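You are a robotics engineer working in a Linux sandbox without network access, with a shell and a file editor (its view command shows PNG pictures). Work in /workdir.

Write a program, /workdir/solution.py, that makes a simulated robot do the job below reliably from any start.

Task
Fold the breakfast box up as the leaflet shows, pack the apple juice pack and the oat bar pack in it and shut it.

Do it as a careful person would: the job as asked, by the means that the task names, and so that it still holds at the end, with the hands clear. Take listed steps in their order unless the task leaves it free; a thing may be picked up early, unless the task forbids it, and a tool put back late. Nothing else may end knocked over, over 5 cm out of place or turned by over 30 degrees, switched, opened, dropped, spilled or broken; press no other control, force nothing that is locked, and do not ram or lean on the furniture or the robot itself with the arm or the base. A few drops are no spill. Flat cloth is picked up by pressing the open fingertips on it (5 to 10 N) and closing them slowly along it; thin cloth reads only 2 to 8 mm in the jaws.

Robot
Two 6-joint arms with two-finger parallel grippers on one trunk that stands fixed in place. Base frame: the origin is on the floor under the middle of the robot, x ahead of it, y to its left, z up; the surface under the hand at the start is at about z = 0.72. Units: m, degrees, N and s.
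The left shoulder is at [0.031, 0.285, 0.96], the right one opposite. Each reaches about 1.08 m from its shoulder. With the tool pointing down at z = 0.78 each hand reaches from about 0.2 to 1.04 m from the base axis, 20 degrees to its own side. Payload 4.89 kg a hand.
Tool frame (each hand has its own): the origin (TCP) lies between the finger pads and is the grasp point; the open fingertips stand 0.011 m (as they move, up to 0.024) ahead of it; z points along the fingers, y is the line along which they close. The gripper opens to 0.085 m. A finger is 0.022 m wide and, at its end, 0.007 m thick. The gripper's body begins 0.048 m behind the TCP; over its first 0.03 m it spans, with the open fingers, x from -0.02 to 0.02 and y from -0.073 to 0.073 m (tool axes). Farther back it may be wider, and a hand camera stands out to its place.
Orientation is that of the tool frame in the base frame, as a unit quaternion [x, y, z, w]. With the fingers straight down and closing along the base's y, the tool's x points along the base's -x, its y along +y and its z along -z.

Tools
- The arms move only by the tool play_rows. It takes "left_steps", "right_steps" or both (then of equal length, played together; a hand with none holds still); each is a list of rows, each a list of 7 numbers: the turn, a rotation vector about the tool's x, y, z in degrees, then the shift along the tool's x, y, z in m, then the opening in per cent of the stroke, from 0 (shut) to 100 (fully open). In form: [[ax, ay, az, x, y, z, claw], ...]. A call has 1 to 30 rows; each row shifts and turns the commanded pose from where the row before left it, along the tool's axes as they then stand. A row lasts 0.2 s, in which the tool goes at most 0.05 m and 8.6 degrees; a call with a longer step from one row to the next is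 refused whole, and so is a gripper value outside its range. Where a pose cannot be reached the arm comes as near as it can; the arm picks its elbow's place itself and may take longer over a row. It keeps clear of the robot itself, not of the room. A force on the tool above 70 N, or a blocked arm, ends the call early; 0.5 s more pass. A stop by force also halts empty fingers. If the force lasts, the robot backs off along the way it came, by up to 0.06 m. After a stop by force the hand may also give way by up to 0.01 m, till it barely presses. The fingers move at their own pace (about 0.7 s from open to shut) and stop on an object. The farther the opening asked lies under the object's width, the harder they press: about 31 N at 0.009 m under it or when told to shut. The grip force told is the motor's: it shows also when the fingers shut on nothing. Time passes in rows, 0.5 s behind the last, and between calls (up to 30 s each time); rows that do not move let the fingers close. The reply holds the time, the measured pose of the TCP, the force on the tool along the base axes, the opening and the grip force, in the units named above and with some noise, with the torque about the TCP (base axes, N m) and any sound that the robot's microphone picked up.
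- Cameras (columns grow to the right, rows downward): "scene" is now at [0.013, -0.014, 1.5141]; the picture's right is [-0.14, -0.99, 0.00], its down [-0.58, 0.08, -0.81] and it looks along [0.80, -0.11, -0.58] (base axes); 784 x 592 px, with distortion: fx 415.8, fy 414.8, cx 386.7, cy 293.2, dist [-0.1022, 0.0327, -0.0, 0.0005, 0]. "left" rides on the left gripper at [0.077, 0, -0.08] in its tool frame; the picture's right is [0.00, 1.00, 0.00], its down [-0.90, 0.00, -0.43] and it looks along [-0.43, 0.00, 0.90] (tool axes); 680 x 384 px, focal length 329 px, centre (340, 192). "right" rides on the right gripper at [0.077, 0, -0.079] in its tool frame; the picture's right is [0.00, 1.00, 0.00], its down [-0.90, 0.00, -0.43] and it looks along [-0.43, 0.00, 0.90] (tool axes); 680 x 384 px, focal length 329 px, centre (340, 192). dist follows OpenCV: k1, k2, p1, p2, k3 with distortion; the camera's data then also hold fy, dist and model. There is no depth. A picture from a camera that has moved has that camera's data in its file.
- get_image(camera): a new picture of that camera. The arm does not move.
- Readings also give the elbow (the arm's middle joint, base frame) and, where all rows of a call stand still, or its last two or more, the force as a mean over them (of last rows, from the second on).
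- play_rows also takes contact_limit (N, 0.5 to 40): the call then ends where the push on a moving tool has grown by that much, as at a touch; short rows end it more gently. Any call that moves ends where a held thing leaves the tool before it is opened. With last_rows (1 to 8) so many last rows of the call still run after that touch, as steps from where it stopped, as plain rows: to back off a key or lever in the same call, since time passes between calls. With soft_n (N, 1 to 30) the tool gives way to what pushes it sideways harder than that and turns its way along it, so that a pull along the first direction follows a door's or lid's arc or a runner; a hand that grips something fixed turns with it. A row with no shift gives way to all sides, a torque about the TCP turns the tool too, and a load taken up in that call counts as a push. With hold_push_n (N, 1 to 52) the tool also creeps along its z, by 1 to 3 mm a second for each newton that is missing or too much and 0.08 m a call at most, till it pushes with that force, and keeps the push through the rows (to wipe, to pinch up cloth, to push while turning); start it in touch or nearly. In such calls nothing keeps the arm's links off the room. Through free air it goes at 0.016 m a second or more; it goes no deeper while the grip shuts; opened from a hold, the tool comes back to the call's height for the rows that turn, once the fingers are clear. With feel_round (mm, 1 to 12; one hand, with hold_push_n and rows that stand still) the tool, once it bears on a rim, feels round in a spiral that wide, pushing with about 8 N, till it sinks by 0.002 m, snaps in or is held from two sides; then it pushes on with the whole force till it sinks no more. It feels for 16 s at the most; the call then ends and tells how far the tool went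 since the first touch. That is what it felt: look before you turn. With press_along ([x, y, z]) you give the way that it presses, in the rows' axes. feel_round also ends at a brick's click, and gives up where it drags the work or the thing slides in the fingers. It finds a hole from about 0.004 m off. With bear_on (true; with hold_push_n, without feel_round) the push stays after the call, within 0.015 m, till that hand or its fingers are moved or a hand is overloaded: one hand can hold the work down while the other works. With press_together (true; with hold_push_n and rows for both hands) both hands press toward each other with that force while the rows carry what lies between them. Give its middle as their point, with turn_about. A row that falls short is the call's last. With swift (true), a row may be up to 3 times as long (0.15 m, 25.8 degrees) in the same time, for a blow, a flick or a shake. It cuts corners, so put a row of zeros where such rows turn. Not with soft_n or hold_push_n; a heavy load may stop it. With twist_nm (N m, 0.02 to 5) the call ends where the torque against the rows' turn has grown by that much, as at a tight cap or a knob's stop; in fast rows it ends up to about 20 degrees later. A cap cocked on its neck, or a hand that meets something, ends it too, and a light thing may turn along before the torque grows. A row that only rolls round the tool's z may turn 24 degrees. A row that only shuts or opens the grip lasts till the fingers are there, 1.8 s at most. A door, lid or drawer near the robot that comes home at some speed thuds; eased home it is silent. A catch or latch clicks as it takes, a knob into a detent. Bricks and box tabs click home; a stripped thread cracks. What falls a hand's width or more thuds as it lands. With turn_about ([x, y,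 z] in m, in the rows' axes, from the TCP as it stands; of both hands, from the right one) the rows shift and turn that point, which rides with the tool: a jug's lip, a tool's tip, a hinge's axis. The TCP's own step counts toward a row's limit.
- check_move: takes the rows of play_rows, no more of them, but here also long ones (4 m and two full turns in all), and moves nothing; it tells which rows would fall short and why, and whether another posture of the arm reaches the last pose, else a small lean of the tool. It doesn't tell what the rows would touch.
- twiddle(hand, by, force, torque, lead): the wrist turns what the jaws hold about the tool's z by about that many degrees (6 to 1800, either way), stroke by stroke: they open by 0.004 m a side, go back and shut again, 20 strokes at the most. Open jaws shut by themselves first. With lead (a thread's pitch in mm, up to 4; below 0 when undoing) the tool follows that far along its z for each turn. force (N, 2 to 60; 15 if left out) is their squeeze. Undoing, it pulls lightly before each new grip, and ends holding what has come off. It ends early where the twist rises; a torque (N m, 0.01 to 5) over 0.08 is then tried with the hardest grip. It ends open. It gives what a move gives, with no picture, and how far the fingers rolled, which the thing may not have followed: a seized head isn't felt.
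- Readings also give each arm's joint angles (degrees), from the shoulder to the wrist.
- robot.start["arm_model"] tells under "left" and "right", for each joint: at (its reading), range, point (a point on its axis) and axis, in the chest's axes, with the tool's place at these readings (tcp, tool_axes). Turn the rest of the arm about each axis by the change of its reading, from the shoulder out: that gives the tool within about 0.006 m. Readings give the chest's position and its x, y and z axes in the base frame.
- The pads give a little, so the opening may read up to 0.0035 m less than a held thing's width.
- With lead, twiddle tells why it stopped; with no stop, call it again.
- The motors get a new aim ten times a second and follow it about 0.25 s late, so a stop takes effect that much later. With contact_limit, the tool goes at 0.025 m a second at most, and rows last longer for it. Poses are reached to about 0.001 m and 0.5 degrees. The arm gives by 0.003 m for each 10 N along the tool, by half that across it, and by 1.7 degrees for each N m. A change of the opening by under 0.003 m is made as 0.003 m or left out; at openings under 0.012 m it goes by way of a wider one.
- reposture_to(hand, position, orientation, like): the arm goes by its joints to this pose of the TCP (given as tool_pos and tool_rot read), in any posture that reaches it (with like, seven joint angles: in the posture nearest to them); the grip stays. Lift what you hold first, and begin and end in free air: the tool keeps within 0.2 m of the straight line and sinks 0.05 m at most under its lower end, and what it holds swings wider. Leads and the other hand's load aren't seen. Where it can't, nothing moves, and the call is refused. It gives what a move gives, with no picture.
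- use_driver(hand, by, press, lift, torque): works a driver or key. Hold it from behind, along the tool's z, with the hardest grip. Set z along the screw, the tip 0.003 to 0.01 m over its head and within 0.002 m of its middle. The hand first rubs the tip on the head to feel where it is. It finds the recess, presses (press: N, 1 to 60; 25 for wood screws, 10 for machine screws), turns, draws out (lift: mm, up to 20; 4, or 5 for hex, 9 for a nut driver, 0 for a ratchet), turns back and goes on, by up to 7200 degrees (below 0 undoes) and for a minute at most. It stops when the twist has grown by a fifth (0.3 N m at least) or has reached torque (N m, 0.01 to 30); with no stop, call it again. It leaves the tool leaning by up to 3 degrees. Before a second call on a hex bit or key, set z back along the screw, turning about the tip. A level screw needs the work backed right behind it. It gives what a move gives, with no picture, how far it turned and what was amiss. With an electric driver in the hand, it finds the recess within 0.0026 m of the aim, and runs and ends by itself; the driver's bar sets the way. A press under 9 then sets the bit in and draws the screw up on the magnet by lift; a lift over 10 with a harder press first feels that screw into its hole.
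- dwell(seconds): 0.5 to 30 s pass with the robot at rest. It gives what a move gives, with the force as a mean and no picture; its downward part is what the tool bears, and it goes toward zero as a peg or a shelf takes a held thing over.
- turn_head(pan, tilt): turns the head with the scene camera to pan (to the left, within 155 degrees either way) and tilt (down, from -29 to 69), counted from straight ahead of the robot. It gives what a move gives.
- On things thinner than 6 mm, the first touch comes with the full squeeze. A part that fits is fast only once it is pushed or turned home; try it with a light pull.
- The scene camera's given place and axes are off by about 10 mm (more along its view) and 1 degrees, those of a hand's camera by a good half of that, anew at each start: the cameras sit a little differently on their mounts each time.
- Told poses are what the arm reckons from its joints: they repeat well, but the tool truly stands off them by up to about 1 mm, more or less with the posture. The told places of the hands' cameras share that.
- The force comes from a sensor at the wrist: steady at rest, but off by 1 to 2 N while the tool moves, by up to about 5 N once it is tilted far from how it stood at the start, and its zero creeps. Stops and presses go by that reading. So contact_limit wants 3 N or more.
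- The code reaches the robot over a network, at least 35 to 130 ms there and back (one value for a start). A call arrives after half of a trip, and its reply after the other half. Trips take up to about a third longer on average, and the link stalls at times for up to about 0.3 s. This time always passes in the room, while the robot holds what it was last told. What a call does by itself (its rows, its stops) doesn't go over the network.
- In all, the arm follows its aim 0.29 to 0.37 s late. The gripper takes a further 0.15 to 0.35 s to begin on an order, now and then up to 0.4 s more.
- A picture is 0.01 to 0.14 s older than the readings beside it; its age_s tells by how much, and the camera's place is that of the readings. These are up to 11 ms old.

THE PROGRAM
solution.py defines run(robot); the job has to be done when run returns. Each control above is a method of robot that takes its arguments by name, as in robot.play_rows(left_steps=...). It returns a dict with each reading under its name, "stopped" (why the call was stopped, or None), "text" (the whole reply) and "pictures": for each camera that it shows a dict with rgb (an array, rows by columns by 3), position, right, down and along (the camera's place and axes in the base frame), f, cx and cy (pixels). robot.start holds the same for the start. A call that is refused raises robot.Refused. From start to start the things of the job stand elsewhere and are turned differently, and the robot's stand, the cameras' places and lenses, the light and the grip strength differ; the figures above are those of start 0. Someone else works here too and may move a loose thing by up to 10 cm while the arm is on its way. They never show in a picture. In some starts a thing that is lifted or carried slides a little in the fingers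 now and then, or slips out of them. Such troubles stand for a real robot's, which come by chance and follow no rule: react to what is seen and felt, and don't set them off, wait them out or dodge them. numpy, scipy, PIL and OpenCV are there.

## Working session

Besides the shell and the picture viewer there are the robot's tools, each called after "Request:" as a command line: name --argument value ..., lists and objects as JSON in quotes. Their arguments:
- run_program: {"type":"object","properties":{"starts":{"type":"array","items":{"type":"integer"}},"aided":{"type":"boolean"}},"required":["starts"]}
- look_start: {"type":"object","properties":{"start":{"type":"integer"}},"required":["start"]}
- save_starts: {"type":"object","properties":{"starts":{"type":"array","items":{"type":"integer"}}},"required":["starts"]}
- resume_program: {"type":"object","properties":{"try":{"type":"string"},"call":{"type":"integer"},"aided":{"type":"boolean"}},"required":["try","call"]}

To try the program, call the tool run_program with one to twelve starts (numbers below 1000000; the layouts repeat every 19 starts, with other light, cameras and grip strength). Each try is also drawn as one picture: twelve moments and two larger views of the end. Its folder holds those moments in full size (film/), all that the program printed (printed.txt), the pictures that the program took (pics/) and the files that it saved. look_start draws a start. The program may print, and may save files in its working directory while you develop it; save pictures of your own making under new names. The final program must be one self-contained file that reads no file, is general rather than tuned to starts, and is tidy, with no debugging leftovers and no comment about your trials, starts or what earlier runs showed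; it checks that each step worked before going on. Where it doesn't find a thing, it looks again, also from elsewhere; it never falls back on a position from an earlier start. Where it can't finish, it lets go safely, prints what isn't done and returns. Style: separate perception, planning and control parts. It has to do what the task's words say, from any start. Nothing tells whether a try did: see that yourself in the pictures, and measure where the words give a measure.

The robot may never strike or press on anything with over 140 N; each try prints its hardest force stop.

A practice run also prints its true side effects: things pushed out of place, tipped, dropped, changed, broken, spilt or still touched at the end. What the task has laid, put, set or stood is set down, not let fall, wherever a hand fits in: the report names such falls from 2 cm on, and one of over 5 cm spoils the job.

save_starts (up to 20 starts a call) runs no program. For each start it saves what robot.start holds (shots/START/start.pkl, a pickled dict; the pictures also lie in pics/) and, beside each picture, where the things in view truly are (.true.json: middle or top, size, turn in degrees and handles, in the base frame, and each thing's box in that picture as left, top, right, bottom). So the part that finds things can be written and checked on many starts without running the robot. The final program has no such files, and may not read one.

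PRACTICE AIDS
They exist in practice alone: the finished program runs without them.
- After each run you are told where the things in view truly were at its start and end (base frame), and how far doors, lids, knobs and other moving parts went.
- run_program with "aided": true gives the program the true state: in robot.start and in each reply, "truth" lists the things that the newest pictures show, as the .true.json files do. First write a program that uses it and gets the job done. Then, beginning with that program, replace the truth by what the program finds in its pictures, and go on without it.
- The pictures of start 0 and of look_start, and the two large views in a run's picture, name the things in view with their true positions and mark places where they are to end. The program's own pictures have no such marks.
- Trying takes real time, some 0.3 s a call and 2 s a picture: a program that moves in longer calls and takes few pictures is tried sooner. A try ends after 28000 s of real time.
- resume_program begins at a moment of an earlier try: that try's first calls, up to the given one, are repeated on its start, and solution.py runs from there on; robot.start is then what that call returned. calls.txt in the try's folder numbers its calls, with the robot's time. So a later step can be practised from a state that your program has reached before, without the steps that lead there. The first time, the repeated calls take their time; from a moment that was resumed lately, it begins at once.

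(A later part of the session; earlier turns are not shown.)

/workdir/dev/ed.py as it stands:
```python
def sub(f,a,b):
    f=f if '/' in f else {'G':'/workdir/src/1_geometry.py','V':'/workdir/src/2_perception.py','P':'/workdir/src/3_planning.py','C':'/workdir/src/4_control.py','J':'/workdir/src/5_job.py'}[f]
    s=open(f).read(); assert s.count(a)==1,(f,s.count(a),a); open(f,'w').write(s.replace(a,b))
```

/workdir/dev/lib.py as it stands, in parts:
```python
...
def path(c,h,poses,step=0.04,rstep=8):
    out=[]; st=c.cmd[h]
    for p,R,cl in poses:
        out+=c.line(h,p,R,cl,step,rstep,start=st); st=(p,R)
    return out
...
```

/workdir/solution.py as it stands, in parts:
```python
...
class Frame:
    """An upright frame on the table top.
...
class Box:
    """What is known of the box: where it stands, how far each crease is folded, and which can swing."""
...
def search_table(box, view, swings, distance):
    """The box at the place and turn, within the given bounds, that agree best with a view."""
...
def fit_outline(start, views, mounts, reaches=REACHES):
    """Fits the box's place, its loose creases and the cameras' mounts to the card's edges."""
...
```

```bash
cd /workdir && cat src/2_perception.py | tail -n +261
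```

```text
        pixels = view.project(points)
        shade = np.log(view.sample(view.value, pixels) + 20)
        grey = (view.sample(view.saturation, pixels) < 0.2) & (shade > np.log(100))
        step = abs(np.roll(shade, -2, axis=0) - np.roll(shade, 2, axis=0))
        usable = view.shows(pixels, 8) & np.roll(grey, -4, axis=0) & (view.sample(view.card, pixels) == 0)
        votes += np.where(usable, np.tanh(step / 0.3), 0)
    found = []
    for angle in np.arange(-8, 8.1, 0.25):
        slope = np.tan(np.radians(angle)) * 3
        sheared = cv2.warpAffine(votes, np.array([[1, 0, 0], [slope, 1, -slope * ys.searchsorted(0)]]),
                                 votes.shape[::-1], flags=cv2.INTER_LINEAR | cv2.WARP_INVERSE_MAP)
        lengths = np.convolve(sheared.sum(axis=1) * 0.003, np.ones(3) / 3, 'same')
        found.append((lengths.max(), xs[lengths.argmax()], angle))
    length, x, angle = max(found)
    return Frame(x - EDGE_ROUNDING, 0, -90 - angle) if length > 0.1 else None


def table_clutter(view, edge, faces):
    """The points of the table's plan that show neither its bare top nor the given faces."""
    pixels = view.project(PLAN_POINTS)
    known = cv2.dilate(view.sample(view.silhouette(faces), pixels), np.ones((7, 7))) > 0
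    shade = np.log(view.sample(view.value, pixels) + 20)
    smooth = cv2.morphologyEx(shade, cv2.MORPH_GRADIENT, np.ones((3, 3))) < 0.09
    inward = edge.to_local(PLAN_POINTS)[..., 1] > 0
    free = inward & (known | smooth & (view.sample(view.saturation, pixels) < 0.22))
    broad = cv2.morphologyEx(free.astype(np.uint8), cv2.MORPH_OPEN, np.ones((3, 3)))
    _, labels = cv2.connectedComponents(broad, connectivity=4)
    bare = np.isin(labels, labels[known & inward]) & free
    _, labels, stats, _ = cv2.connectedComponentsWithStats((~bare).astype(np.uint8))
    shadows = np.isin(labels, np.flatnonzero(stats[:, cv2.CC_STAT_AREA] < 60))
    return PLAN_POINTS[~bare & ~shadows & inward]


# ---- The packs: their coloured faces are fitted to blobs of their colour

def build_print():
    """All faces of a pack, the coloured ones, and the cream bands beside its one cream side, on a cube."""
    def face(axis, way, y_range=(-1, 1)):
        corners = np.roll(np.array([(way, -1, -1), (way, 1, -1), (way, 1, 1), (way, -1, 1)], float)[::way], axis, 1)
        corners[:, 1] = np.clip(corners[:, 1], *y_range)
        return corners

    return (np.array([face(axis, way) for axis in range(3) for way in (1, -1)]),
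            np.array([face(0, 1), face(0, -1), face(1, -1), face(2, 1, (-1, 0.68)), face(2, -1, (-1, 0.68))]),
            np.array([face(2, way, (0.68, 1)) for way in (1, -1)]))


PACK_FACES, COLOURED_FACES, CREAM_BANDS = build_print()


class Blob:
    """A patch of a pack's colour, as it falls on a level plane."""

    SIZE = 180
    PITCH = 0.001

    def __init__(self, view, mask, hidden, middle):
        self.eye, self.middle = view.position, middle
        offsets = (np.mgrid[:self.SIZE, :self.SIZE][::-1] - self.SIZE / 2) * self.PITCH
        pixels = view.project(middle + np.dstack([*offsets, np.zeros_like(offsets[0])]))
        value, saturation = view.sample(view.value, pixels), view.sample(view.saturation, pixels)
        self.mask = view.sample(mask, pixels) > 0.5
        self.area = np.count_nonzero(self.mask)
        self.seen = self.mask | (value > 45) & (view.sample(hidden, pixels) == 0)
        distance = cv2.distanceTransform((~self.mask).astype(np.uint8), cv2.DIST_L2, 3) * self.PITCH
        ring = (distance > 0.006) & (distance < 0.03)
        around = ring & self.seen
        self.crowding = np.count_nonzero(around & (saturation > 0.22)) / (np.count_nonzero(ring) + 1)
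        ground = np.median(value[around]) if around.any() else 255
        self.light = np.clip((value / ground - 1) / 0.25, 0, 1) * (saturation < 0.25)

    def cast(self, lying, faces):
        """Those of a pack's faces that the camera would see, on the plane."""
        faces = lying.to_base(faces)
        normals = np.cross(faces[:, 1] - faces[:, 0], faces[:, 2] - faces[:, 1])
        rays = faces[np.sum(normals * (self.eye - faces[:, 0]), axis=1) > 0] - self.eye
        points = self.eye + rays * (self.middle[2] - self.eye[2]) / rays[..., 2:] - self.middle
        image = np.zeros(self.mask.shape, np.uint8)
        for corners in points[..., :2] / self.PITCH + self.SIZE / 2:
            cv2.fillConvexPoly(image, np.round(corners * 16).astype(np.int32), 1, shift=4)
        return image > 0

    def merit(self, lying):
        """The overlap of the coloured faces with the blob, with a little more for a light band."""
        image, band = self.cast(lying, COLOURED_FACES), self.cast(lying, CREAM_BANDS)
        shared, seen = np.count_nonzero(image & self.mask), np.count_nonzero(image & self.seen)
        overlap = shared / (0.6 * seen + 0.4 * np.count_nonzero(image) + self.area - shared + 1)
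        return overlap + 0.12 * self.light[band].sum() / (np.count_nonzero(band) + 50) - 0.6 * self.crowding

    def centred(self, lying):
        """The pack shifted so that it covers the middle of the blob."""
        def middle(image):
            moments = cv2.moments(image.astype(np.uint8), True)
            return vec(moments['m10'], moments['m01']) / max(moments['m00'], 1) * self.PITCH

        shift = middle(self.mask) - middle(self.cast(lying, COLOURED_FACES))
        return lying.at(Frame(*(lying.frame.origin[:2] + shift), lying.frame.yaw))

    def climb(self, lying):
        """The merit of the best place nearby, and the pack at that place."""
        best = self.merit(lying)
        for step in (0.004, 0.002, 0.001):
            improved = True
            while improved:
                improved = False
                for x, y, swing in np.vstack([np.eye(3), -np.eye(3)]) * (step, step, step * 1200):
                    moved = lying.frame.moved(x, y)
                    trial = lying.at(Frame(moved.x, moved.y, moved.yaw + swing))
                    merit = self.merit(trial)
                    if merit > best:
                        best, lying, improved = merit, trial, True
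        return best, lying


def pack_blobs(view, pack, box):
    """The blobs of a pack's colour and size over the table, with the lettering filled in."""
    metre = view.focal[0] / (1.2 * (view.position[2] - TABLE_Z - pack.height))
    kernel = np.ones((2 * int(0.003 * metre) + 1,) * 2)
    hidden = cv2.dilate(view.silhouette(box.faces()), kernel)
    card = (hidden > 0) & (view.hue < 60) & ((view.rgb[..., 1] > 0.54 * view.rgb[..., 0]) | (view.value < 80))
    mask = ((view.hue > pack.hues[0]) & (view.hue < pack.hues[1]) & (view.saturation > pack.saturation)
            & (view.value > 40) & ~card).astype(np.uint8)
    _, labels, stats, middles = cv2.connectedComponentsWithStats(cv2.morphologyEx(mask, cv2.MORPH_CLOSE, kernel))
    for label, middle in enumerate(view.on_level(middles[1:], pack.height), 1):
        if stats[label, cv2.CC_STAT_AREA] > 60 and 0.3 < middle[0] < 1.1 and abs(middle[1]) < 0.6:
            own = (labels == label) & (mask > 0)
            if np.percentile(view.saturation[own], 95) > 2.2 * pack.saturation:
                hull = cv2.convexHull(cv2.findNonZero(own.astype(np.uint8)))
                blob = Blob(view, cv2.fillConvexPoly(np.zeros_like(mask), hull, 1), hidden, middle)
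                if 0.3 < blob.area * Blob.PITCH ** 2 / (pack.length * pack.width) < 2.5:
                    yield blob


def fit_pack(view, pack, box):
    """How well a pack fits in a view at best, and how it lies then."""
    found = [(0.0, None)]
    for blob in pack_blobs(view, pack, box):
        for roll in (0, 90, -90):
            guesses = [blob.centred(Lying(pack, Frame(*blob.middle[:2], yaw), roll)) for yaw in range(0, 360, 15)]
            for half in (guesses[:12], guesses[12:]):
                merit, lying = blob.climb(max(half, key=blob.merit))
                found.append((merit - (0.12 if roll else 0), lying))
    return max(found, key=lambda item: item[0])


def lettering(view, lying):
    """The part of a view that shows the print on a pack's top, and its corner in the picture."""
    top = lying.frame.to_base(vec((-1, -1, 0), (1, -1, 0), (1, 1, 0), (-1, 1, 0))
                              * (0.36 * lying.pack.length, 0.4 * lying.width, 0) + (0, 0, lying.height))
    pixels = np.clip(view.project(top), 0, vec(*view.card.shape[::-1]) - 1)
    (left, up), (right, down) = pixels.min(axis=0).astype(int), pixels.max(axis=0).astype(int) + 1
    return print_contrast(view)[up:down, left:right], vec(left, up)


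def print_contrast(view):
    blue = np.log(view.rgb[..., 2] + 30)
    return cv2.GaussianBlur(blue, (0, 0), 1.5) - cv2.GaussianBlur(blue, (0, 0), 9)


def likeness(view, patch, corner):
    """How well a patch of an earlier view shows again near the same corner, from 0 to 1."""
    scores = cv2.matchTemplate(print_contrast(view), patch, cv2.TM_CCOEFF_NORMED)
    left, up = corner.astype(int)
    return scores[max(0, up - 70):up + 71, max(0, left - 15):left + 16].max()


class Eyes:
    """Takes the pictures and keeps what has been learnt about the cameras."""

    def __init__(self, robot):
        self.robot = robot
        self.mounts = Mounts(np.zeros(len(MOUNT_ERROR)), np.diag(MOUNT_ERROR ** -2))
        self.palettes = {}
        self.survey = []
        self.held_print = None

    def view(self, camera):
        view = View(camera, self.robot.get_image(camera=camera)['pictures'][camera], self.palettes.get(camera))
        view.mount(self.mounts.errors)
        self.palettes[camera] = view.palette
        return view

    def find_blank(self):
        for pan in (0, -20, 20):
            self.robot.turn_head(pan=pan, tilt=55)
            self.palettes.clear()
            view = self.view('scene')
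            fit = fit_outline(search_table(Box(Frame(0.7, 0, 0)), view, range(-180, 180, 4), 0.45), [view], self.mounts)
            if fit.support > 200:
                return fit.box
        raise Trouble('the flat blank is not to be seen')

    def calibrate(self, blank):
        """Learns how the cameras sit on their mounts, from all views of the blank since it last moved."""
        views = [self.view(camera) for camera in CAMERAS]
        fit = self._track(blank, views, (0.04, 0.03, *REACHES))
        distance, swing = blank.frame.offset_to(fit.box.frame)
        self.survey = views + (self.survey if distance < 0.012 and abs(swing) < 1.5 else [])
        fit = fit_outline(fit.box, self.survey, Mounts(fit.mounts.errors, np.diag(MOUNT_ERROR ** -2)), REACHES[1:])
        self.mounts = fit.mounts
        return fit.box

    def find_edge(self):
        return table_edge([self.view(hand) for hand in HANDS])

    def find_clutter(self, edge, box, packs):
        faces = box.faces() + [face for lying in packs for face in lying.to_base(PACK_FACES)]
        return cKDTree(table_clutter(self.view('scene'), edge, faces))

    def locate(self, expected, unsure=()):
        """The box as it is now, or None; the unsure creases may stand anywhere."""
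        views = [self.view(camera) for camera in CAMERAS]
        fit = self._track(expected, views)
        box = fit.box
        for crease in unsure:
            box = search_crease(box, crease, views)
        if box.angles != fit.box.angles:
            fit = fit_outline(box, views, self.mounts)
        return fit.box if fit.support > 40 else None

    def _track(self, expected, views, reaches=REACHES):
        fits = [fit_outline(expected, views, self.mounts, reaches)]
        elsewhere = search_table(expected, views[0], range(-36, 37, 6), 0.14)
        distance, swing = fits[0].box.frame.offset_to(elsewhere.frame)
        if distance > 0.008 or abs(swing) > 5:
            fits.append(fit_outline(elsewhere, views, self.mounts, reaches))
        return max(fits, key=lambda fit: agreement(fit.box, views))

    def find_pack(self, pack, box, cameras):
        """How a pack lies, or None."""
        merit, lying = max((fit_pack(self.view(camera), pack, box) for camera in cameras), key=lambda fit: fit[0])
        return lying if merit > 0.74 else None

    def memorise(self, hand, lying):
        """Notes how the pack between the fingers looks."""
        self.held_print = lettering(self.view(hand), lying)

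    def sees_held(self, hand):
        return likeness(self.view(hand), *self.held_print) > 0.62
```

```bash
cd /workdir && cat src/3_planning.py
```

```text
# ======================================================================================
# Planning: poses and paths of the hands, in the box's frame unless said otherwise
# ======================================================================================

ACROSS = np.array([[0., -1, 0], [-1, 0, 0], [0, 0, -1]])    # fingers down, closing along X
WALL_Y = 0.059                                               # creases of the front and back wall
SIDE_CREASE = vec(0.0932, CARD / 2)                          # (X, z) of a side wall's crease
SIDE_FACE = 0.0945                                           # X of a standing side wall's outside
DOUBLE_WALL = 0.0098                                         # thickness of a finished side wall
LID_HINGE = vec(0, WALL_Y, 0.0705)
LID_LENGTH = 0.1145
SHOULDER_AXIS = {'left': vec(0.06, 0.42), 'right': vec(0.06, -0.42)}
EASY_REACH = 0.885                                           # from that axis, with upright fingers
WRIST_LENGTH = 0.3


def lengthwise(camera_side):
    """Fingers down and closing along Y, with the hand's camera on the given side."""
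    return rz(90 * camera_side) @ ACROSS


def from_side(side, tilt):
    """Fingers down and closing along X, with the hand leaning out to the given side."""
    return ry(side * tilt) @ ACROSS


def tip_ahead(opening):
    return 0.0237 - 0.013 * (opening / STROKE) ** 2.5


def at_tip(point, rotation, opening=0.0, tool_point=None):
    """The pose that puts the middle between the fingertips, or a given tool point, at a point."""
    if tool_point is None:
        tool_point = (0, 0, tip_ahead(opening))
    return Pose(vec(*point) - rotation @ vec(*tool_point), rotation, opening)


def touching(point, push, rotation, opening=0.0, gap=0.0):
    """The pose whose foremost fingertip corner lies in the plane that is pushed at a point."""
    lead = (abs(push @ rotation[:, 0]) * PAD_HALF_WIDTH
            + abs(push @ rotation[:, 1]) * (opening / 2 + PAD_THICKNESS))
    return at_tip(vec(*point) - push * (lead + gap), rotation, opening)


def shifted(pose, shift, opening=None):
    return Pose(pose.position + shift, pose.rotation, pose.opening if opening is None else opening)


def backed(pose, distance):
    """Drawn back along the fingers."""
    return shifted(pose, -distance * pose.rotation[:, 2])


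def swung(pose, pivot, rotation):
    return Pose(pivot + rotation @ (pose.position - pivot), rotation @ pose.rotation, pose.opening)


def standby(side):
    """Beside the box and above it, with the camera on it."""
    return at_tip((side * 0.22, -0.01, 0.15), from_side(side, 30))


def parked(hand):
    """Clear of the table and of the scene camera's view of it (base frame)."""
    return Pose(vec(0.47, -SIDE[hand] * 0.38, 0.99), rz(-90) @ ACROSS, STROKE)


def way_to_park(hand, pose):
    """Straight up as far as the arm reaches, then over everything to the parking pose (base frame)."""
    outward = pose.position[:2] - SHOULDER_AXIS[hand]
    inward = outward * max(0, 1 - 0.85 / np.linalg.norm(outward))
    rise = max(0, parked(hand).position[2] - pose.position[2])
    return [shifted(pose, vec(0, 0, rise / 3)), shifted(pose, vec(*-inward, rise)), parked(hand)]


def survey_poses(hand, middle):
    """Views of the flat blank from which a hand's camera can be calibrated (base frame)."""
    side = SIDE[hand]
    here = Frame(min(middle[0], 0.78), np.clip(middle[1], -0.1, 0.1), -90)
    return [here.place(at_tip((side * 0.17, -0.12, 0.25), ACROSS, STROKE)),
            here.place(at_tip((side * 0.19, -0.09, 0.17), from_side(side, 25), STROKE)),
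            here.place(at_tip((side * 0.16, -0.06, 0.21), rz(side * 85) @ ACROSS, STROKE))]


def search_poses(x):
    """Views of the table for both hands, from high enough to clear the raised lid (base frame)."""
    for ahead, aside, yaw in ((0.08, 0.3, 0), (0.2, 0.3, 60), (0.1, 0.12, 0)):
        yield {hand: [Pose(vec(x + ahead, -side * aside, 1.01), rz(side * yaw - 90) @ ACROSS, STROKE)]
               for hand, side in SIDE.items()}


# ---- Holding the box down

def on_floor(spot, rotation, opening=0.0, height=0.0):
    """The lowest fingertip corner at a height over the table."""
    return touching((*spot, height), vec(0, 0, -1), rotation, opening)


Hold = namedtuple('Hold', 'spot rotation opening')

ROCKING_HOLD = Hold((-0.03, -0.029), lengthwise(-1), 0.0425)
BACK_WALL_HOLD = Hold((0.01, -0.019), rx(24) @ ACROSS, 0.051)
FRONT_WALL_HOLD = Hold((-0.025, 0.03), rx(3) @ from_side(-1, 22), 0.0)


def middle_hold(side):
    return Hold((side * 0.02, 0), ACROSS, 0.051)


def side_wall_hold(side):
    """Holds the floor on one side while the side wall opposite is folded."""
    return Hold((side * 0.04, 0.003), ry(side * 10) @ lengthwise(side), 0.0213)


def on_rim(side, height):
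    """Both fingertips on a side wall's outer top edge, clear of the lid's wing."""
    return at_tip((side * 0.099, -0.003, 0.0695 + height), ry(side * 28) @ lengthwise(side), 0.047)


# ---- Moving the box (base frame)

ROCKING_DEPTH = 0.037       # from the table's edge to the middle of the box, for the first two walls
FOLDING_DEPTH = 0.029       # the same for the side walls
DRAG_SPOTS = [(-0.13, 0.02), (0.13, 0.02), (-0.11, 0.19), (0.11, 0.19), (0, 0.2), (0, -0.09),
              (-0.11, -0.09), (0.11, -0.09)]


def front_wall_place(edge):
    """Far enough out for a hand to get between the robot's chest and the overhanging front wall."""
    return edge.moved(0, max(ROCKING_DEPTH, 0.489 - edge.x))


def packing_place(edge):
    """Wholly on the table, and far enough out for the hands to work from the robot's side."""
    return edge.moved(0, max(0.078, 0.54 - edge.x))


def drag_stage(start, goal):
    """As much of the way as the two hands can take in one go."""
    swing = abs(start.offset_to(goal)[1])
    return start.towards(goal, min(1, 42 / max(swing, 1)))


def drag_holds(start, goal, edge):
    """A spot of the blank for each hand: far apart, in reach and over the table all the way."""
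    ends = np.array([[frame.to_base((*spot, 0)) for spot in DRAG_SPOTS] for frame in (start, goal)])
    on_table = edge.to_local(ends)[..., 1].min(axis=0) > 0.02
    usable = {hand: np.flatnonzero(on_table & (np.linalg.norm(ends[..., :2] - axis, axis=2).max(axis=0) < 0.91))
              for hand, axis in SHOULDER_AXIS.items()}
    apart, left, right = max(((min(ends[:, i, 1] - ends[:, j, 1]), i, j)
                              for i in usable['left'] for j in usable['right']), default=(0, 0, 0))
    if apart < 0.19:
        raise Trouble('the blank offers no place for both hands')
    rotation = rz(-90 - start.towards(goal, 0.5).yaw) @ ACROSS
    return {'left': Hold(DRAG_SPOTS[left], rotation, 0.0), 'right': Hold(DRAG_SPOTS[right], rotation, 0.0)}


def slide_frames(start, goal):
    """Frames that lead the fingers; they go a little far, since the card lags behind them."""
    distance, swing = start.offset_to(goal)
    count = int(max(distance / 0.01, abs(swing) / 3)) + 2
    return [start.towards(goal, 1.12 * share) for share in np.arange(1, count + 1) / count]


# ---- Room for the work (base frame)

def grid(xs, ys, pitch=0.01):
    """Points on the table that fill an oblong."""
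    x, y = np.meshgrid(*(np.linspace(low, high, int((high - low) / pitch) + 2) for low, high in (xs, ys)))
    return np.column_stack([x.ravel(), y.ravel(), np.zeros(x.size)])


BLANK_AREA = np.vstack([grid((-0.235, 0.235), (-0.06, 0.06)), grid((-0.144, 0.144), (-0.127, 0.235)),
                        grid((-0.078, 0.078), (0.235, 0.304))])
HANDS_AREA = grid((-0.265, 0.265), (-0.03, 0.14))
LID_AREA = np.vstack([grid((-0.175, 0.175), (0, 0.15)), grid((-0.11, 0.11), (0.15, 0.19))])


def footprint(lying):
    return lying.frame.to_base(grid((-lying.pack.length / 2, lying.pack.length / 2),
                                    (-lying.width / 2, lying.width / 2)))


def work_area(blank, edge):
    """Where the blank slides along, where the hands come low, and where the raised lid bars a hand."""
    station = edge.moved(0, ROCKING_DEPTH)
    swept = [blank.towards(station, share).to_base(BLANK_AREA) for share in np.linspace(0.1, 1, 12)]
    return cKDTree(np.vstack([*swept, edge.moved(0, FOLDING_DEPTH).to_base(HANDS_AREA),
                              packing_place(edge).to_base(LID_AREA)]))


def clearance(lying, area):
    return area.query(footprint(lying))[0].min()


def best_station(edge, clutter):
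    """The place along the edge, near the robot's middle, that leaves the hands the most room."""
    def crowding(station):
        room = station.to_base(grid((-0.29, 0.29), (0.02, 0.2)))
        return np.count_nonzero(clutter.query(room)[0] < 0.004) // 6

    return min((edge.moved(shift, 0) for shift in (0, 0.02, -0.02, 0.04, -0.04, 0.06, -0.06)), key=crowding)


def spare_place(lying, edge, area, clutter):
    """A free place nearby for a pack that is in the way."""
    def cost(place):
        lack = max(0.03 - clearance(place, area), 0.05 - clearance(place, clutter), 0)
        return lack + 0.05 * lying.frame.offset_to(place.frame)[0]

    side = np.sign(edge.to_local(lying.frame.origin)[0])
    spots = edge.to_base(grid((0.16, 0.44), (0.08, 0.44), 0.015) * (side, 1, 1))
    place = min((lying.at(Frame(x, y, lying.frame.yaw)) for x, y, _ in spots), key=cost)
    if clearance(place, area) < 0.005 or clearance(place, clutter) < 0.025:
        raise Trouble(f'there is no free place for the {lying.pack.name}')
    return place.frame


# ---- Front and back wall

def wall_point(end, angle, radius, off=CARD / 2):
    """(Y, z) of a point off the outside of the front (-1) or back (1) wall."""
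    y, z = vec(WALL_Y, CARD / 2) + radius * unit(angle) - off * unit(angle + 90)
    return end * y, z


def wall_push(end, angle, radius, x, rotation):
    across, up = unit(angle + 90)
    return touching((x, *wall_point(end, angle, radius)), vec(0, end * across, up), rotation)


def wall_angle_at(end, pose):
    """How far the shut fingers of a pose hold the front or back wall folded."""
    corners = np.array([(x, y, tip_ahead(0)) for x in (-PAD_HALF_WIDTH, PAD_HALF_WIDTH)
                        for y in (-PAD_THICKNESS, PAD_THICKNESS)]) @ pose.rotation.T + pose.position
    out, up = end * corners[:, 1] - WALL_Y, corners[:, 2] - CARD / 2
    return np.degrees(np.arctan2(up, out) + np.arcsin(CARD / 2 / np.hypot(out, up))).max()


UNDER_LID = rz(8) @ from_side(1, 55)
WAY_TO_FLAP = [at_tip((0.13, 0.1, 0.12), ACROSS), at_tip((0.12, 0.262, 0.055), from_side(1, 55))]
UNDER_FLAP = at_tip((0.06, 0.246, 0.05), from_side(1, 55))
BEFORE_WALL = ry(10) @ rx(35) @ ACROSS


def behind_wall(side):
    return rx(-38) @ from_side(side, 25)


def under_lid(angle):
    """Carries the lid, and with it the back wall, at an angle."""
    cos, sin = unit(angle)
    return at_tip((0.063, *wall_point(1, angle, 0.19, CARD / 2 + 0.011 * sin + 0.026 * cos)), UNDER_LID)


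def back_wall_pose(angle):
    return wall_push(1, angle, 0.052, 0.02, behind_wall(1))


def back_wall_raising():
    """Lifts the lid upright, slides down behind it and pushes the back wall over."""
    return ([under_lid(angle) for angle in (50, 60, 70, 80)]
            + [wall_push(1, 88, 0.15, 0.07, UNDER_LID),
               wall_push(1, 90, 0.11, 0.07, rx(-22) @ UNDER_LID),
               wall_push(1, 92, 0.06, 0.07, rx(-40) @ from_side(1, 55)),
               wall_push(1, 100, 0.052, 0.05, behind_wall(1))]
            + [back_wall_pose(angle) for angle in (110, 120, 130, 138, 145, 150, 155)])


def back_wall_leaving():
    return ([back_wall_pose(angle) for angle in (160, 145, 130, 115, 100, 85, 75)]
            + [at_tip((0.06, 0.14, 0.06), behind_wall(1)), at_tip((0.17, 0.16, 0.08), behind_wall(1)),
               at_tip((0.22, 0.06, 0.15), from_side(1, 30)), standby(1)])


def front_wall_pose(angle):
    """Below 55 degrees the finger's side carries the wall's edge; above, its tip pushes."""
    if angle < 55:
        edge = vec(0.03, *wall_point(-1, angle, 0.0683))
        return at_tip(edge + BEFORE_WALL @ vec(0.012, 0, 0.017), BEFORE_WALL)
    return wall_push(-1, angle, 0.051, 0.03, BEFORE_WALL)


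def front_wall_raising():
    first = front_wall_pose(0)
    return ([at_tip((0.06, -0.15, 0.06), BEFORE_WALL),
             shifted(first, BEFORE_WALL @ vec(0.006, 0, -0.04)), shifted(first, BEFORE_WALL @ vec(0.006, 0, 0))]
            + [front_wall_pose(angle) for angle in range(0, 151, 10)])


def front_wall_leaving():
    return ([front_wall_pose(angle) for angle in (160, 145, 130, 115, 100, 85)]
            + [at_tip((0.04, -0.09, 0.1), BEFORE_WALL), at_tip((0.18, -0.05, 0.11), from_side(1, 30)),
               standby(1)])


def wall_righting(side, end, angle=91):
    """The way to the outside of the front or back wall, and the pose that holds it upright."""
    if end > 0:
        rotation = behind_wall(side)
        way = [at_tip((side * 0.2, 0.06, 0.06), from_side(side, 50)),
               at_tip((side * 0.19, 0.14, 0.05), rx(-19) @ from_side(side, 45)),
               at_tip((side * 0.12, 0.13, 0.05), rotation), at_tip((side * 0.06, 0.1, 0.052), rotation),
               wall_push(1, 78, 0.052, side * 0.06, rotation)]
        return way, wall_push(1, angle, 0.052, side * 0.06, rotation)
    rotation = from_side(side, 42)
    way = [at_tip((side * x, y, z), rotation) for x, y, z in
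           ((0.135, -0.06, 0.055), (0.125, -0.09, 0.055), (0.075, -0.09, 0.052), (0.075, -0.08, 0.052))]
    return way, wall_push(-1, angle, 0.051, side * 0.075, rotation)


# ---- Ears

def ear_pose(side, end, angle):
    rotation = from_side(side, np.interp(angle, [10, 60], [58, 50]) if end > 0 else 42)
    cos, sin = unit(angle)
    if angle < 0:
        return at_tip((side * 0.128, end * (0.0735 - 0.054 * sin), 0.026), rotation)
    hinge = vec(side * 0.0899, end * (WALL_Y + 0.001), np.interp(angle, [10, 60], [0.026, 0.022]))
    return touching(hinge + 0.04 * vec(side * cos, -end * sin, 0), vec(-side * sin, -end * cos, 0),
                    rotation, gap=CARD / 2)


def ear_folding(side, end):
    rotation = ear_pose(side, end, -55).rotation
    angles = (-55, -30, -15, 0, 10, 20, 35, 50, 65, 80, 95, 110, 122, 134, 153)
    return ([at_tip((side * 0.19, end * 0.04, 0.06), rotation),
             at_tip((side * 0.175, end * 0.118, 0.055), rotation)]
            + [ear_pose(side, end, angle) for angle in angles])


def ear_leaving(side, end):
    return ([ear_pose(side, end, angle) for angle in (130, 110, 90, 70)]
            + [at_tip((side * 0.17, end * 0.03, 0.05), from_side(side, 50))])


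# ---- Side walls

def under_side(side):
    return rz(-side * 4) @ from_side(side, 55)


def side_wall_dive(side):
    """Round the table's edge to below the overhanging corner of the side panel."""
    return [at_tip((side * x, -0.056, z), under_side(side))
            for x, z in ((0.27, 0.04), (0.262, 0.02), (0.256, -0.012), (0.222, -0.029))]


def two_tips(side, inner, outer, y=-0.005, lean=0):
    """One fingertip at each of two (X, z) points."""
    span = inner - outer
    x, z = (inner + outer) / 2
    rotation = ry(side * heading((-span[0], span[1]))) @ rx(lean) @ ACROSS
    return at_tip((side * x, y, z + PAD_HALF_WIDTH * unit(lean)[1]), rotation,
                  min(np.linalg.norm(span), STROKE))


def side_wall_lifting(side):
    """Lifts the side panel by its corner, then spreads the fingers along it."""
    def carrying(angle, radius, y, rotation):
        x, z = SIDE_CREASE + radius * unit(angle) - 0.007 * unit(angle + 90)
        return at_tip((side * x, y, z), rotation)

    return ([carrying(angle, 0.128, -0.054, under_side(side)) for angle in (-5, 5, 15, 25, 35, 45)]
            + [carrying(55, 0.124, -0.005, from_side(side, 55))]
            + [side_wall_raised(side, 55 + k, 0.012 * k) for k in range(1, 7)])


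def side_wall_raised(side, angle, spread=0.072):
    inner = SIDE_CREASE + 0.124 * unit(angle) - 0.004 * unit(angle + 90)
    return two_tips(side, inner, inner - spread * unit(122))


def side_wall_rolled(side, angle):
    """One finger backs the outer wall while the other rolls the inner wall over the ears."""
    crease = vec(SIDE_CREASE[0], 0.0706) + 0.0068 * unit(90 + min(0.8 * angle, 95))
    radius = np.interp(angle, [100, 150], [0.048, 0.056])
    inner = crease + radius * unit(90 + angle) - CARD / 2 * unit(180 + angle)
    y = np.interp(angle, [115, 150], [-0.003, 0.015])
    if angle < 45:
        return two_tips(side, inner, inner - 0.072 * unit(122), y)
    height = np.interp(angle, [45, 70, 90, 120, 145], [0.05, 0.045, 0.042, 0.034, 0.023])
    return two_tips(side, inner, vec(SIDE_FACE, inner[1] if angle > 145 else height), y,
                    np.interp(angle, [115, 150], [0, 24]))


def side_wall_rolling(side):
    return [side_wall_rolled(side, angle) for angle in
            (10, 20, 30, 45, 52, 60, 68, 76, 84, 92, 100, 108, 114, 120, 126, 132, 138, 144, 150, 155)]


def astride_side_wall(side, width, height):
    return at_tip((side * (SIDE_FACE - width / 2), 0.015, height), rx(24) @ ACROSS, width)


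def side_wall_closing(side):
    return [astride_side_wall(side, width, height) for width, height in
            ((0.029, 0.0225), (0.025, 0.023), (0.021, 0.0235), (0.017, 0.0245), (0.0135, 0.0255))]


def side_wall_pinch(side, height, opening):
    return astride_side_wall(side, DOUBLE_WALL, height)._replace(opening=opening)


# ---- Packs

SQUEEZES = np.arange(-0.0016, 0.003, 0.0005)                # how far under a pack's width the fingers go
LEAST_SQUEEZE = 0.0007                                      # a lighter grip lets the pack swing
PLACE_IN_BOX = {BAR: (0.002, 0), JUICE: (-0.015, -6)}       # Y of the pack and lean of the hand
OVER_BOX = (0, -0.015, 0.095)


class Grip:
    """How a hand takes a pack by its long sides."""

    def __init__(self, hand, lying):
        self.hand, self.lying = hand, lying
        easiest = 180 + SIDE[hand] * 45
        self.frame = Frame(lying.frame.x, lying.frame.y, easiest + wrap(lying.frame.yaw - easiest, 180))
        outward = self.frame.origin[:2] - SHOULDER_AXIS[hand]
        distance = np.linalg.norm(outward)
        lean = turn((outward[1] / distance, -outward[0] / distance, 0),
                    np.degrees(max(0, distance - EASY_REACH) / WRIST_LENGTH))
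        self.rotation = self.frame.rotation.T @ lean @ self.frame.rotation @ lengthwise(1)
        self.wide, self.loose, self.shut = lying.width + vec(0.026, 0.005, -0.001)
        depth = min(0.013, lying.height - 0.006)
        self.middle = vec(0, 0, tip_ahead(self.shut) + lying.height / 2 - depth)

    def pose(self, height, opening):
        """At a height over the place where the pack lies (base frame)."""
        return self.frame.place(at_tip((0, 0, self.lying.height / 2 + height), self.rotation, opening,
                                       self.middle))

    def carrying(self, point, yaw=0.0, lean=0.0):
        """The pose that holds the pack level, with the middle of its underside at a point."""
        pitch = heading((self.rotation[0, 0], -self.rotation[2, 0]))
        rotation = rz(yaw) @ rx(lean) @ ry(pitch) @ lengthwise(1)
        lift = self.lying.height / 2 + self.lying.width / 2 * abs(unit(lean)[1])
        return at_tip(vec(*point) + (0, 0, lift), rotation, self.shut, self.middle)


def lies_in(lying, box):
    return bool(np.all(abs(box.frame.to_local(footprint(lying))[:, :2]) < (0.092, 0.064)))


def juice_level(bar, box):
    """The juice goes on the floor before the bar, or on the bar if that has not come to the back wall."""
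    in_the_way = box.frame.to_local(footprint(bar))[:, 1].min() < PLACE_IN_BOX[JUICE][0] + JUICE.width / 2 - 0.005
    return CARD + bar.height * in_the_way


def way_into_box(grip, box):
    """From where the pack lay, round the raised lid, to over its place in the box."""
    side = SIDE[grip.hand]
    start = box.frame.to_local(grip.frame.origin)
    yaw = 90 - side * 90
    lean = PLACE_IN_BOX[grip.lying.pack][1]
    way = []
    if start[1] > -0.01:
        way += [grip.carrying((side * 0.26, start[1], 0.05), grip.frame.yaw - box.frame.yaw),
                grip.carrying((side * 0.25, -0.02, 0.09), yaw)]
    return way + [grip.carrying((side * 0.15, -0.02, 0.095), yaw), grip.carrying(OVER_BOX, yaw, lean)]


def bar_pusher(y, height):
    return at_tip((0, y, height), rx(8) @ ACROSS)


# ---- Lid

def on_lid(lid, pose):
    """Takes a pose from the frame of the upright lid, with its origin in the hinge, to the box's."""
    return Pose(LID_HINGE + rx(lid) @ pose.position, rx(lid) @ pose.rotation, pose.opening)


def lid_pinch(side, lid, opening, back=0.0):
    """On the lid's top corner, across the flap's crease."""
    rotation = ry(side * 42) @ lengthwise(side)
    return on_lid(lid, at_tip((side * 0.054, 0, 0.103), rotation, opening, (0, 0, tip_ahead(0) + back)))


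def beside(pose, side):
    return shifted(pose, vec(side * 0.05, 0, 0))


def wing_pose(side, lid, angle):
    cos, sin = unit(angle)
    point = vec(side * 0.082, 0, 0.068) + 0.043 * vec(side * cos, -sin, 0)
    return on_lid(lid, touching(point, vec(-side * sin, -cos, 0), from_side(side, 62), gap=CARD / 2))


def beside_wing(side, lid, x, y, z):
    return on_lid(lid, at_tip((side * x, y, z), from_side(side, 62)))


def wing_approach(side, lid):
    return [beside_wing(side, lid, 0.2, 0, 0.1), beside_wing(side, lid, 0.19, 0.035, 0.085)]


def wing_folding(side, lid):
    return ([beside_wing(side, lid, 0.125, 0.03, 0.068)]
            + [wing_pose(side, lid, angle) for angle in (*range(0, 136, 15), 146, 156)])


def wing_leaving(side, lid):
    return ([wing_pose(side, lid, angle) for angle in (140, 120, 100, 80, 60)]
            + [beside_wing(side, lid, 0.2, -0.04, 0.1)])


FLAP_FOLD = 92      # the flap stays short of a right angle, so that its spring keeps the lid shut


def flap_pinch(lid, flap, opening, back=0.0):
    flat = at_tip((0.033, 0, 0.032), ry(46) @ lengthwise(1), opening, (0, 0, tip_ahead(0) + back))
    return on_lid(lid, shifted(swung(flat, np.zeros(3), rx(flap)), vec(0, 0, LID_LENGTH)))


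def lid_point(lid, from_ridge):
    """(Y, z) on the lid's outside, at a distance from the flap's crease."""
    return LID_HINGE[1:] + (LID_LENGTH - from_ridge) * unit(90 + lid) + CARD / 2 * unit(lid)


def flap_point(lid, flap, from_ridge):
    ridge = LID_HINGE[1:] + LID_LENGTH * unit(90 + lid)
    return ridge + from_ridge * unit(90 + lid + flap) + CARD / 2 * unit(lid + flap)


def over_ridge(back_tip, tilt, opening):
    """The right hand astride the flap's crease, placed by the corner of its back fingertip."""
    return at_tip((0, *(back_tip - opening / 2 * unit(tilt))), rx(tilt) @ ry(40) @ lengthwise(1), opening,
                  (PAD_HALF_WIDTH, 0, tip_ahead(opening)))


def behind_ridge(lid, offset=(0, 0)):
    """The back finger stays near the ridge until the flap has swung under the front finger."""
    back_tip = lid_point(lid, np.interp(lid, [14, 36], [0.009, 0.036])) + offset
    return over_ridge(back_tip, np.interp(lid, [36, 38, 60], [-46, -42, -20]), 0.078 if lid > 37 else STROKE)


def lid_approach(lid):
    return [over_ridge(vec(0.1, 0.26), -10, STROKE), behind_ridge(lid, (0.015, 0.03)),
            behind_ridge(lid, (0.012, -0.002))]


def lid_lowering(lid):
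    return [behind_ridge(angle) for angle in (lid, -21, -10, 2, 14, 22, 30, 36, 38) if angle >= lid]


def flap_tucking(start):
    """The fingers bend the flap past a right angle and lead its edge in behind the front wall."""
    def astride(lid, flap):
        back_tip = lid_point(lid, 0.036)
        span = back_tip - flap_point(lid, flap, np.interp(flap, [75, 103], [0.036, 0.034]))
        return over_ridge(back_tip, heading(span), round(np.linalg.norm(span), 4))

    return [astride(max(lid, start), flap) for lid, flap in
            ((40, 60), (41, 75), (42, 90), (44, 103), (47, 114), (52, 115), (57, 115), (62, 114), (66, 110))]


def lid_pressing():
    return [over_ridge(lid_point(angle, 0.036), tilt, opening) for angle, tilt, opening in
            ((68, 4, 0.062), (72, -4, 0.066), (78, -12, 0.066), (85, -12, 0.066), (91.5, -10, 0.066))]
```

```bash
cd /workdir && cat dev/dry.py dev/smoke.py dev/build.sh dev/logging_tail.py dev/resume.py dev/ed.py
```

```text
import sys,json,glob,pickle; sys.path.insert(0,'/workdir/dev')
import model as M, numpy as np
src=''.join(open(f'/workdir/src/{n}.py').read() for n in ('1_geometry','3_planning','4_control','5_job'))
exec(compile(src,'sol','exec'))
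class Fake:
    class Refused(Exception): pass
    def __init__(s,n):
        s.start=pickle.load(open(f'/workdir/shots/{n}/start.pkl','rb')); s.r={k:v for k,v in s.start.items() if k!='pictures'}
        s.T={}
        for f in glob.glob(f'/workdir/shots/{n}/pics/*.true.json'): s.T.update({t['name']:t for t in json.load(open(f))['things']})
        s.q={h:s.start[h+'_joint angles'] for h in HANDS}; s.t=0; s.bad={}; s.marg={}; s.lim={h:[np.array(s.q[h])]*2 for h in HANDS}; s.trace=[]
    def pose(s,h): return vec(*s.r[h+'_tool_pos']),Rotation.from_quat(s.r[h+'_tool_rot']).as_matrix(),s.r[h+'_width']/.00085
    def where(s):
        f=sys._getframe(2)
        while f.f_code.co_name in ('_play','move_both','move','go','go_both','rise','set_opening','press','reach','let_go','<listcomp>'): f=f.f_back
        return f'{f.f_code.co_name}:{f.f_lineno}'
    def play_rows(s,**k):
        s.r=dict(s.r); w=s.where(); n=len(k.get('left_steps') or k['right_steps']); assert n<=30
        for i in range(n):
            for h in HANDS:
                if h+'_steps' in k:
                    row=k[h+'_steps'][i]; p,R,_=s.pose(h); assert np.linalg.norm(row[:3])<8.6 and np.linalg.norm(row[3:6])<.05
                    p=p+R@row[3:6]; R=R@Rotation.from_rotvec(row[:3],degrees=True).as_matrix()
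                    s.r[h+'_tool_pos']=p; s.r[h+'_tool_rot']=Rotation.from_matrix(R).as_quat(); s.r[h+'_width']=row[6]*.00085
                    s.r[h+'_wrist_force']=[0,0,k.get('hold_push_n',0)]; s.r[h+'_gripper_force']=4
                    if FULL and (i%2==0 or i==n-1):
                        s.q[h],e=M.ik(h,p,R,s.q[h]); s.lim[h]=[np.minimum(s.lim[h][0],s.q[h]),np.maximum(s.lim[h][1],s.q[h])]
                        rng=np.array(M.AM[h]['range']); mg=np.minimum(s.q[h]-rng[:,0],rng[:,1]-s.q[h]); mg[2]=99; mg[3]=min(164-s.q[h][3],(s.q[h][3]-2)-35); j=mg.argmin()
                        if mg[j]<s.marg.get((w,h),(18,))[0]: s.marg[(w,h)]=(round(mg[j]),int(j))
                        if e>1e-3: s.bad[(w,h)]=(round(e,4),s.q[h].round())
            s.trace.append((w,s.pose('left'),s.pose('right'),JOB.box))
        s.t+=n*.2+.7; s.r.update(stopped=None,text='',heard='click, click'); return s.r
    def dwell(s,seconds): s.t+=seconds; return s.r
class Eyes:
    def __init__(s,r): s.r=r; s.T=r.T
    def find_blank(s): t=s.T['breakfast box']; return Box(Frame(*t['centre'][:2],t['yaw']))
    def locate(s,box,unsure=()): return box
    calibrate=locate
    def find_edge(s):
        K=s.T; return Frame(K['green hopper']['centre'][0]-0.19 if 'green hopper' in K else K['hopper lid']['centre'][0]-0.085 if 'hopper lid' in K else EDGE[N],0,-90)
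    def find_clutter(s,*a): return cKDTree([[0,0,0]])
    def memorise(s,*a): pass
    def sees_held(s,g): return True
    def find_pack(s,pack,box,cams): t=s.T[pack.name]; return Lying(pack,Frame(*t['centre'][:2],t['yaw']))
EDGE={12:.45,18:.40}
_sd=Job.set_down
def sd(s,grip,frame,point,*a):
    _sd(s,grip,frame,point,*a); n=grip.lying.pack.name
    if point[2]==0: print('   aside',n,s.eyes.T[n]['centre'],'->',round(frame.x,3),round(frame.y,3))
    s.eyes.T[n].update(centre=frame.to_base(point),yaw=frame.yaw)
Job.set_down=sd
_bp=bar_pusher
def bar_pusher(y,h):
    if y>0 and h<0.02: JOB.eyes.T[BAR.name].update(centre=JOB.box.frame.to_base((0,0.032,0)))
    return _bp(y,h)
_i=Job.__init__
def init(s,r):
    global JOB; JOB=s; _i(s,r)
Job.__init__=init
FULL=len(sys.argv)>2
for N in eval(sys.argv[1]):
    r=Fake(N); print('layout',N); run(r); print('   t',round(r.t))
    if r.marg: print('   margins',*(f'{w}/{h[0]}:{m}(j{j})' for (w,h),(m,j) in r.marg.items()))
    for k,v in r.bad.items(): print('   reach',k,v)
    if FULL and sys.argv[2]=='2':
        print(r.lim); hh={}
        for w,L,R,b in r.trace[::2]:
            if np.linalg.norm(L[0]-R[0])<0.3: hh[w]=min(hh.get(w,999),M.hh(L,R))
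        print({k:v for k,v in hh.items() if v<25})
"""Runs solution.py's first steps on a fake robot with taped pictures."""
import sys,os; sys.path.insert(0,'/workdir/dev'); os.chdir('/workdir/tmp')
from looks import *
import pickle
from scipy.spatial.transform import Rotation
d=open('/workdir/dev/dry.py').read(); G={}; exec(compile(open('/workdir/solution.py').read(),'solution.py','exec'),G)
H=dict(G,FULL=False,json=json,glob=glob,pickle=pickle,sys=sys,JOB=type('J',(),{'box':None})); exec(d[d.index('class Fake'):d.index('class Eyes')],H)
L=load('057_start21'); seq={'scene':[0,1,2,3,5,5,5]+[5]*99,'left':[1,2,3,3]+[3]*99,'right':[1,2,3,3]+[3]*99}
class R(H['Fake']):
    def turn_head(s,**k): pass
    def get_image(s,camera):
        l=L[seq[camera].pop(0)]; return {'pictures':{camera:picture(l['files'][camera])},'truth':[dict(t) for t in l['truth'].values()]}
G['run'](R(21))
#!/bin/bash
# build.sh oracle|logged|final
cd /workdir
case $1 in
 oracle) cat src/1_geometry.py src/3_planning.py src/4_control.py src/5_job.py dev/oracle.py dev/logging_tail.py $2 > solution.py;;
 logged) cat src/[1-5]_*.py dev/spy.py dev/logging_tail.py $2 > solution.py;;
 final) cat src/[1-5]_*.py > solution.py;;
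esac
python3 -m py_compile solution.py

LAST=[]
LOG=open('log.txt','w')
_play0=Arms._play
def _play1(self,paths,options):
    try: return _play0(self,paths,options)
    finally:
        r=self.reading; LAST[:]=[r]; f=sys._getframe(1); names=[]
        while f and len(names)<2:
            if f.f_code.co_name not in ('_play3','move_both','move','go','go_both','rise','set_opening','press'): names.append(f'{f.f_code.co_name}:{f.f_lineno}')
            f=f.f_back
        print(f"   {r['t']:.1f}",'<'.join(names),*(f"{h[0]} n={len(p)} e={((vec(*r[h+'_tool_pos'])-p[-1].position)*1000).round(1)} F={r[h+'_wrist_force']} w={r[h+'_width']*1000:.1f} g={r[h+'_gripper_force']}" for h,p in paths.items()),r.get('heard') or '',(r['stopped'] or '')[:150],*[l[:300] for l in r['text'].split('\n') if 'short' in l],file=LOG,flush=True)
Arms._play=_play1
import pickle
STATES=open('states.pkl','wb'); JOBS=[]
_j0=Job.__init__
def _j1(s,r): JOBS[:]=[s]; _j0(s,r)
Job.__init__=_j1
_play2=Arms._play
def _play3(self,paths,options):
    j=JOBS[0]; e=j.eyes
    pickle.dump(dict(t=self.reading['t'],box=j.box and _dump(j.box),edge=j.edge and [j.edge.x,j.edge.y,j.edge.yaw],holder=j.holder,aim={h:tuple(p) for h,p in self.aim.items()},clicks=self.clicks,mounts=tuple(e.mounts),palettes={c:tuple(p) for c,p in e.palettes.items()}),STATES); STATES.flush()
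    return _play2(self,paths,options)
Arms._play=_play3
def restore(robot,blob):
    import base64
    s=pickle.loads(base64.b64decode(blob)); j=Job(robot); b=s['box']
    j.box=Box(Frame(*b[:3]),b[3],b[4]); j.edge=Frame(*s['edge']); j.holder=s['holder']; j.arms.aim={h:Pose(*p) for h,p in s['aim'].items()}; j.arms.clicks=s['clicks']
    j.eyes.mounts=Mounts(*s['mounts']); j.eyes.palettes={c:Palette(*p) for c,p in s['palettes'].items()}
    return j
def truth(robot,*names):
    t=robot.get_image(camera='scene').get('truth') or []; t=t if isinstance(t,list) else t['things']
    T={_name(x['name']):x for x in t}
    print('   truth',*(f"{_ab(n)}={T[n]['now']:.1f}" if 'now' in T[n] else f"{n[:5]}={T[n]['centre']} {T[n]['yaw']}" for n in names or T if n in T),file=LOG,flush=True)
"""resume.py RUN TIME < code : builds solution.py that restores the job at the play_rows/dwell call ending at TIME; prints the call number."""
import sys,pickle,base64,subprocess,textwrap
run,t=sys.argv[1],float(sys.argv[2]); S=[]
f=open(f'/workdir/runs/{run}/states.pkl','rb')
while True:
    try: S.append(pickle.load(f))
    except EOFError: break
s=min(S,key=lambda s:abs(s['t']-t))
calls=[l.split() for l in open(f'/workdir/runs/{run}/calls.txt')]
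c=min((c for c in calls if c[3] in('play_rows','dwell')),key=lambda c:abs(float(c[1])-s['t']))
code=sys.stdin.read(); pre,_,code=code.rpartition('#---\n')
open('/workdir/tmp/x.py','w').write(f"\n{pre}\ndef run(robot):\n    job=restore(robot,{base64.b64encode(pickle.dumps(s))!r})\n"+textwrap.indent(code,'    '))
subprocess.run(['bash','/workdir/dev/build.sh','logged','/workdir/tmp/x.py']); print('call',*c,s['t'])
def sub(f,a,b):
    f=f if '/' in f else {'G':'/workdir/src/1_geometry.py','V':'/workdir/src/2_perception.py','P':'/workdir/src/3_planning.py','C':'/workdir/src/4_control.py','J':'/workdir/src/5_job.py'}[f]
    s=open(f).read(); assert s.count(a)==1,(f,s.count(a),a); open(f,'w').write(s.replace(a,b))
```

```bash
cd /workdir && python3 - <<'E'
import sys; sys.path.insert(0,'dev')
from ed import sub
sub('V',"""            fit = fit_outline(search_table(Box(Frame(0.7, 0, 0)), view, range(-180, 180, 4), 0.45), [view], self.mounts)
""","""            guess = search_table(Box(Frame(0.7, 0, 0)), view, range(-180, 180, 4), 0.45)
            fit = fit_outline(guess, [view], self.mounts)
""")
E
bash dev/build.sh final; awk 'length>118' solution.py | head; time python3 dev/dry.py "range(19)" 2>&1 | tail -70; python3 dev/smoke.py 2>&1 | tail
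```

```text
layout 0
   aside apple juice pack [0.702, 0.247, 0.736] -> 0.753 0.248
The box is folded, packed and shut.
   t 560
layout 1
   aside oat bar pack [0.883, -0.34, 0.729] -> 0.904 -0.366
The box is folded, packed and shut.
   t 576
layout 2
The box is folded, packed and shut.
   t 519
layout 3
   aside oat bar pack [0.782, -0.174, 0.729] -> 0.81 -0.204
The box is folded, packed and shut.
   t 557
layout 4
   aside oat bar pack [0.648, -0.206, 0.729] -> 0.753 -0.234
The box is folded, packed and shut.
   t 556
layout 5
The box is folded, packed and shut.
   t 517
layout 6
The box is folded, packed and shut.
   t 519
layout 7
The box is folded, packed and shut.
   t 520
layout 8
The box is folded, packed and shut.
   t 519
layout 9
   aside apple juice pack [0.801, 0.162, 0.736] -> 0.839 0.189
The box is folded, packed and shut.
   t 557
layout 10
   aside oat bar pack [0.674, -0.266, 0.729] -> 0.673 -0.337
The box is folded, packed and shut.
   t 554
layout 11
   aside apple juice pack [0.656, 0.258, 0.736] -> 0.688 0.307
The box is folded, packed and shut.
   t 559
layout 12
   aside apple juice pack [0.744, 0.159, 0.736] -> 0.775 0.204
The box is folded, packed and shut.
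   t 556
layout 13
The box is folded, packed and shut.
   t 518
layout 14
The box is folded, packed and shut.
   t 520
layout 15
The box is folded, packed and shut.
   t 516
layout 16
   aside apple juice pack [0.812, 0.211, 0.736] -> 0.832 0.234
The box is folded, packed and shut.
   t 562
layout 17
The box is folded, packed and shut.
   t 517
layout 18
The box is folded, packed and shut.
   t 524
Once more folding the back wall: the blank does not come to the table's edge.
Once more folding the back wall: the blank does not come to the table's edge.
Gave up folding the back wall: the blank does not come to the table's edge.
Not done: folding the back wall, folding the front wall, folding the right ears, folding the left ears, folding the left side wall, folding the right side wall, sliding the box off the table's edge, packing the oat bar, packing the apple juice, folding the right wing, folding the left wing, folding the flap, shutting the lid.
real	0m12.719s
user	0m11.738s
sys	0m0.174s
```

```bash
cd /workdir && cat dev/spy.py && bash dev/build.sh logged && wc -l solution.py && df -h /workdir | tail -1 && du -sh runs
```

```text
# ---------------- DEV ONLY: logs what the eyes find (beside the truth, when aided)
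import json, sys
def _name(n): return n.replace('breakfast box ','').replace('lid wing','wing').replace('tuck flap','flap')
LOOKS=[]; CUR=[]
_ab=lambda k:''.join(w[0] for w in k.split())
def _dump(b): return [b.frame.x,b.frame.y,b.frame.yaw,b.angles,list(b.loose)]
class _Spy:
    def __init__(s,r): s.r=r
    def turn_head(s,**k): return s.r.turn_head(**k)
    def get_image(s,camera):
        r=s.r.get_image(camera=camera); rec=CUR[-1]; rec['cams'].append(camera); q=LAST[0] if LAST else s.r.start; rec['t']=q['t']
        rec['hands']={h:[q[h+'_tool_pos'],q[h+'_tool_rot'],q[h+'_width']] for h in HANDS}
        t=r.get('truth') or []; t=t if isinstance(t,list) else t['things']
        rec['truth'].update({_name(x['name']):x for x in t}); return r
_e0=Eyes.__init__
Eyes.__init__=lambda s,r:_e0(s,_Spy(r))
def _wrap(name):
    f0=getattr(Eyes,name)
    def f(s,*a):
        rec=dict(kind=name,cams=[],truth={},caller=[sys._getframe(i).f_code.co_name for i in (1,2,3)]); CUR[:]=[rec]; LOOKS.append(rec)
        for x in a:
            if isinstance(x,Box): rec['prior']=_dump(x)
            if isinstance(x,Pack): rec['pack']=x.name
        if name=='locate': rec['unsure']=list(a[1])
        out=None
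        try: out=f0(s,*a); return out
        finally:
            T=rec['truth']; msg=str(out)
            if isinstance(out,Box):
                rec['box']=_dump(out); fr=out.frame; b=T.get('breakfast box')
                msg=f'{fr.x:.4f} {fr.y:.4f} {fr.yaw:.1f} '+(f"err {(fr.x-b['centre'][0])*1e3:.1f} {(fr.y-b['centre'][1])*1e3:.1f} {wrap(fr.yaw-b['yaw']):.1f} " if b else '')
                msg+=' '.join(f"{_ab(k)}={out.angles[k]:.0f}"+(f"/{T[k]['now']:.0f}" if k in T else '') for k in out.loose)
            elif isinstance(out,Lying):
                fr=out.frame; b=T.get(out.pack.name); rec['lying']=[fr.x,fr.y,fr.yaw,out.roll]
                msg=f"{out.pack.name[:3]} {rec['cams']} {fr.x:.4f} {fr.y:.4f} {fr.yaw:.1f} roll {out.roll}"+(f" err {(fr.x-b['centre'][0])*1e3:.1f} {(fr.y-b['centre'][1])*1e3:.1f} {wrap(fr.yaw-b['yaw'],180):.1f}" if b else '')
            elif isinstance(out,Frame): msg=f'{out.x:.4f} {out.yaw:.2f}'
            elif isinstance(out,cKDTree): msg=str(out.n)
            print(f"{rec.get('t',0):.0f} #{len(LOOKS)-1}",name,rec['caller'][1],msg,file=LOG,flush=True); json.dump(LOOKS,open('looks.json','w'),default=lambda o:o.tolist())
    setattr(Eyes,name,f)
for _n in ('find_blank','calibrate','find_edge','find_clutter','locate','find_pack','memorise','sees_held'): _wrap(_n)
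1997 solution.py
/dev/vda        252G  3.9G   78G   5% /
2.3G	runs
```

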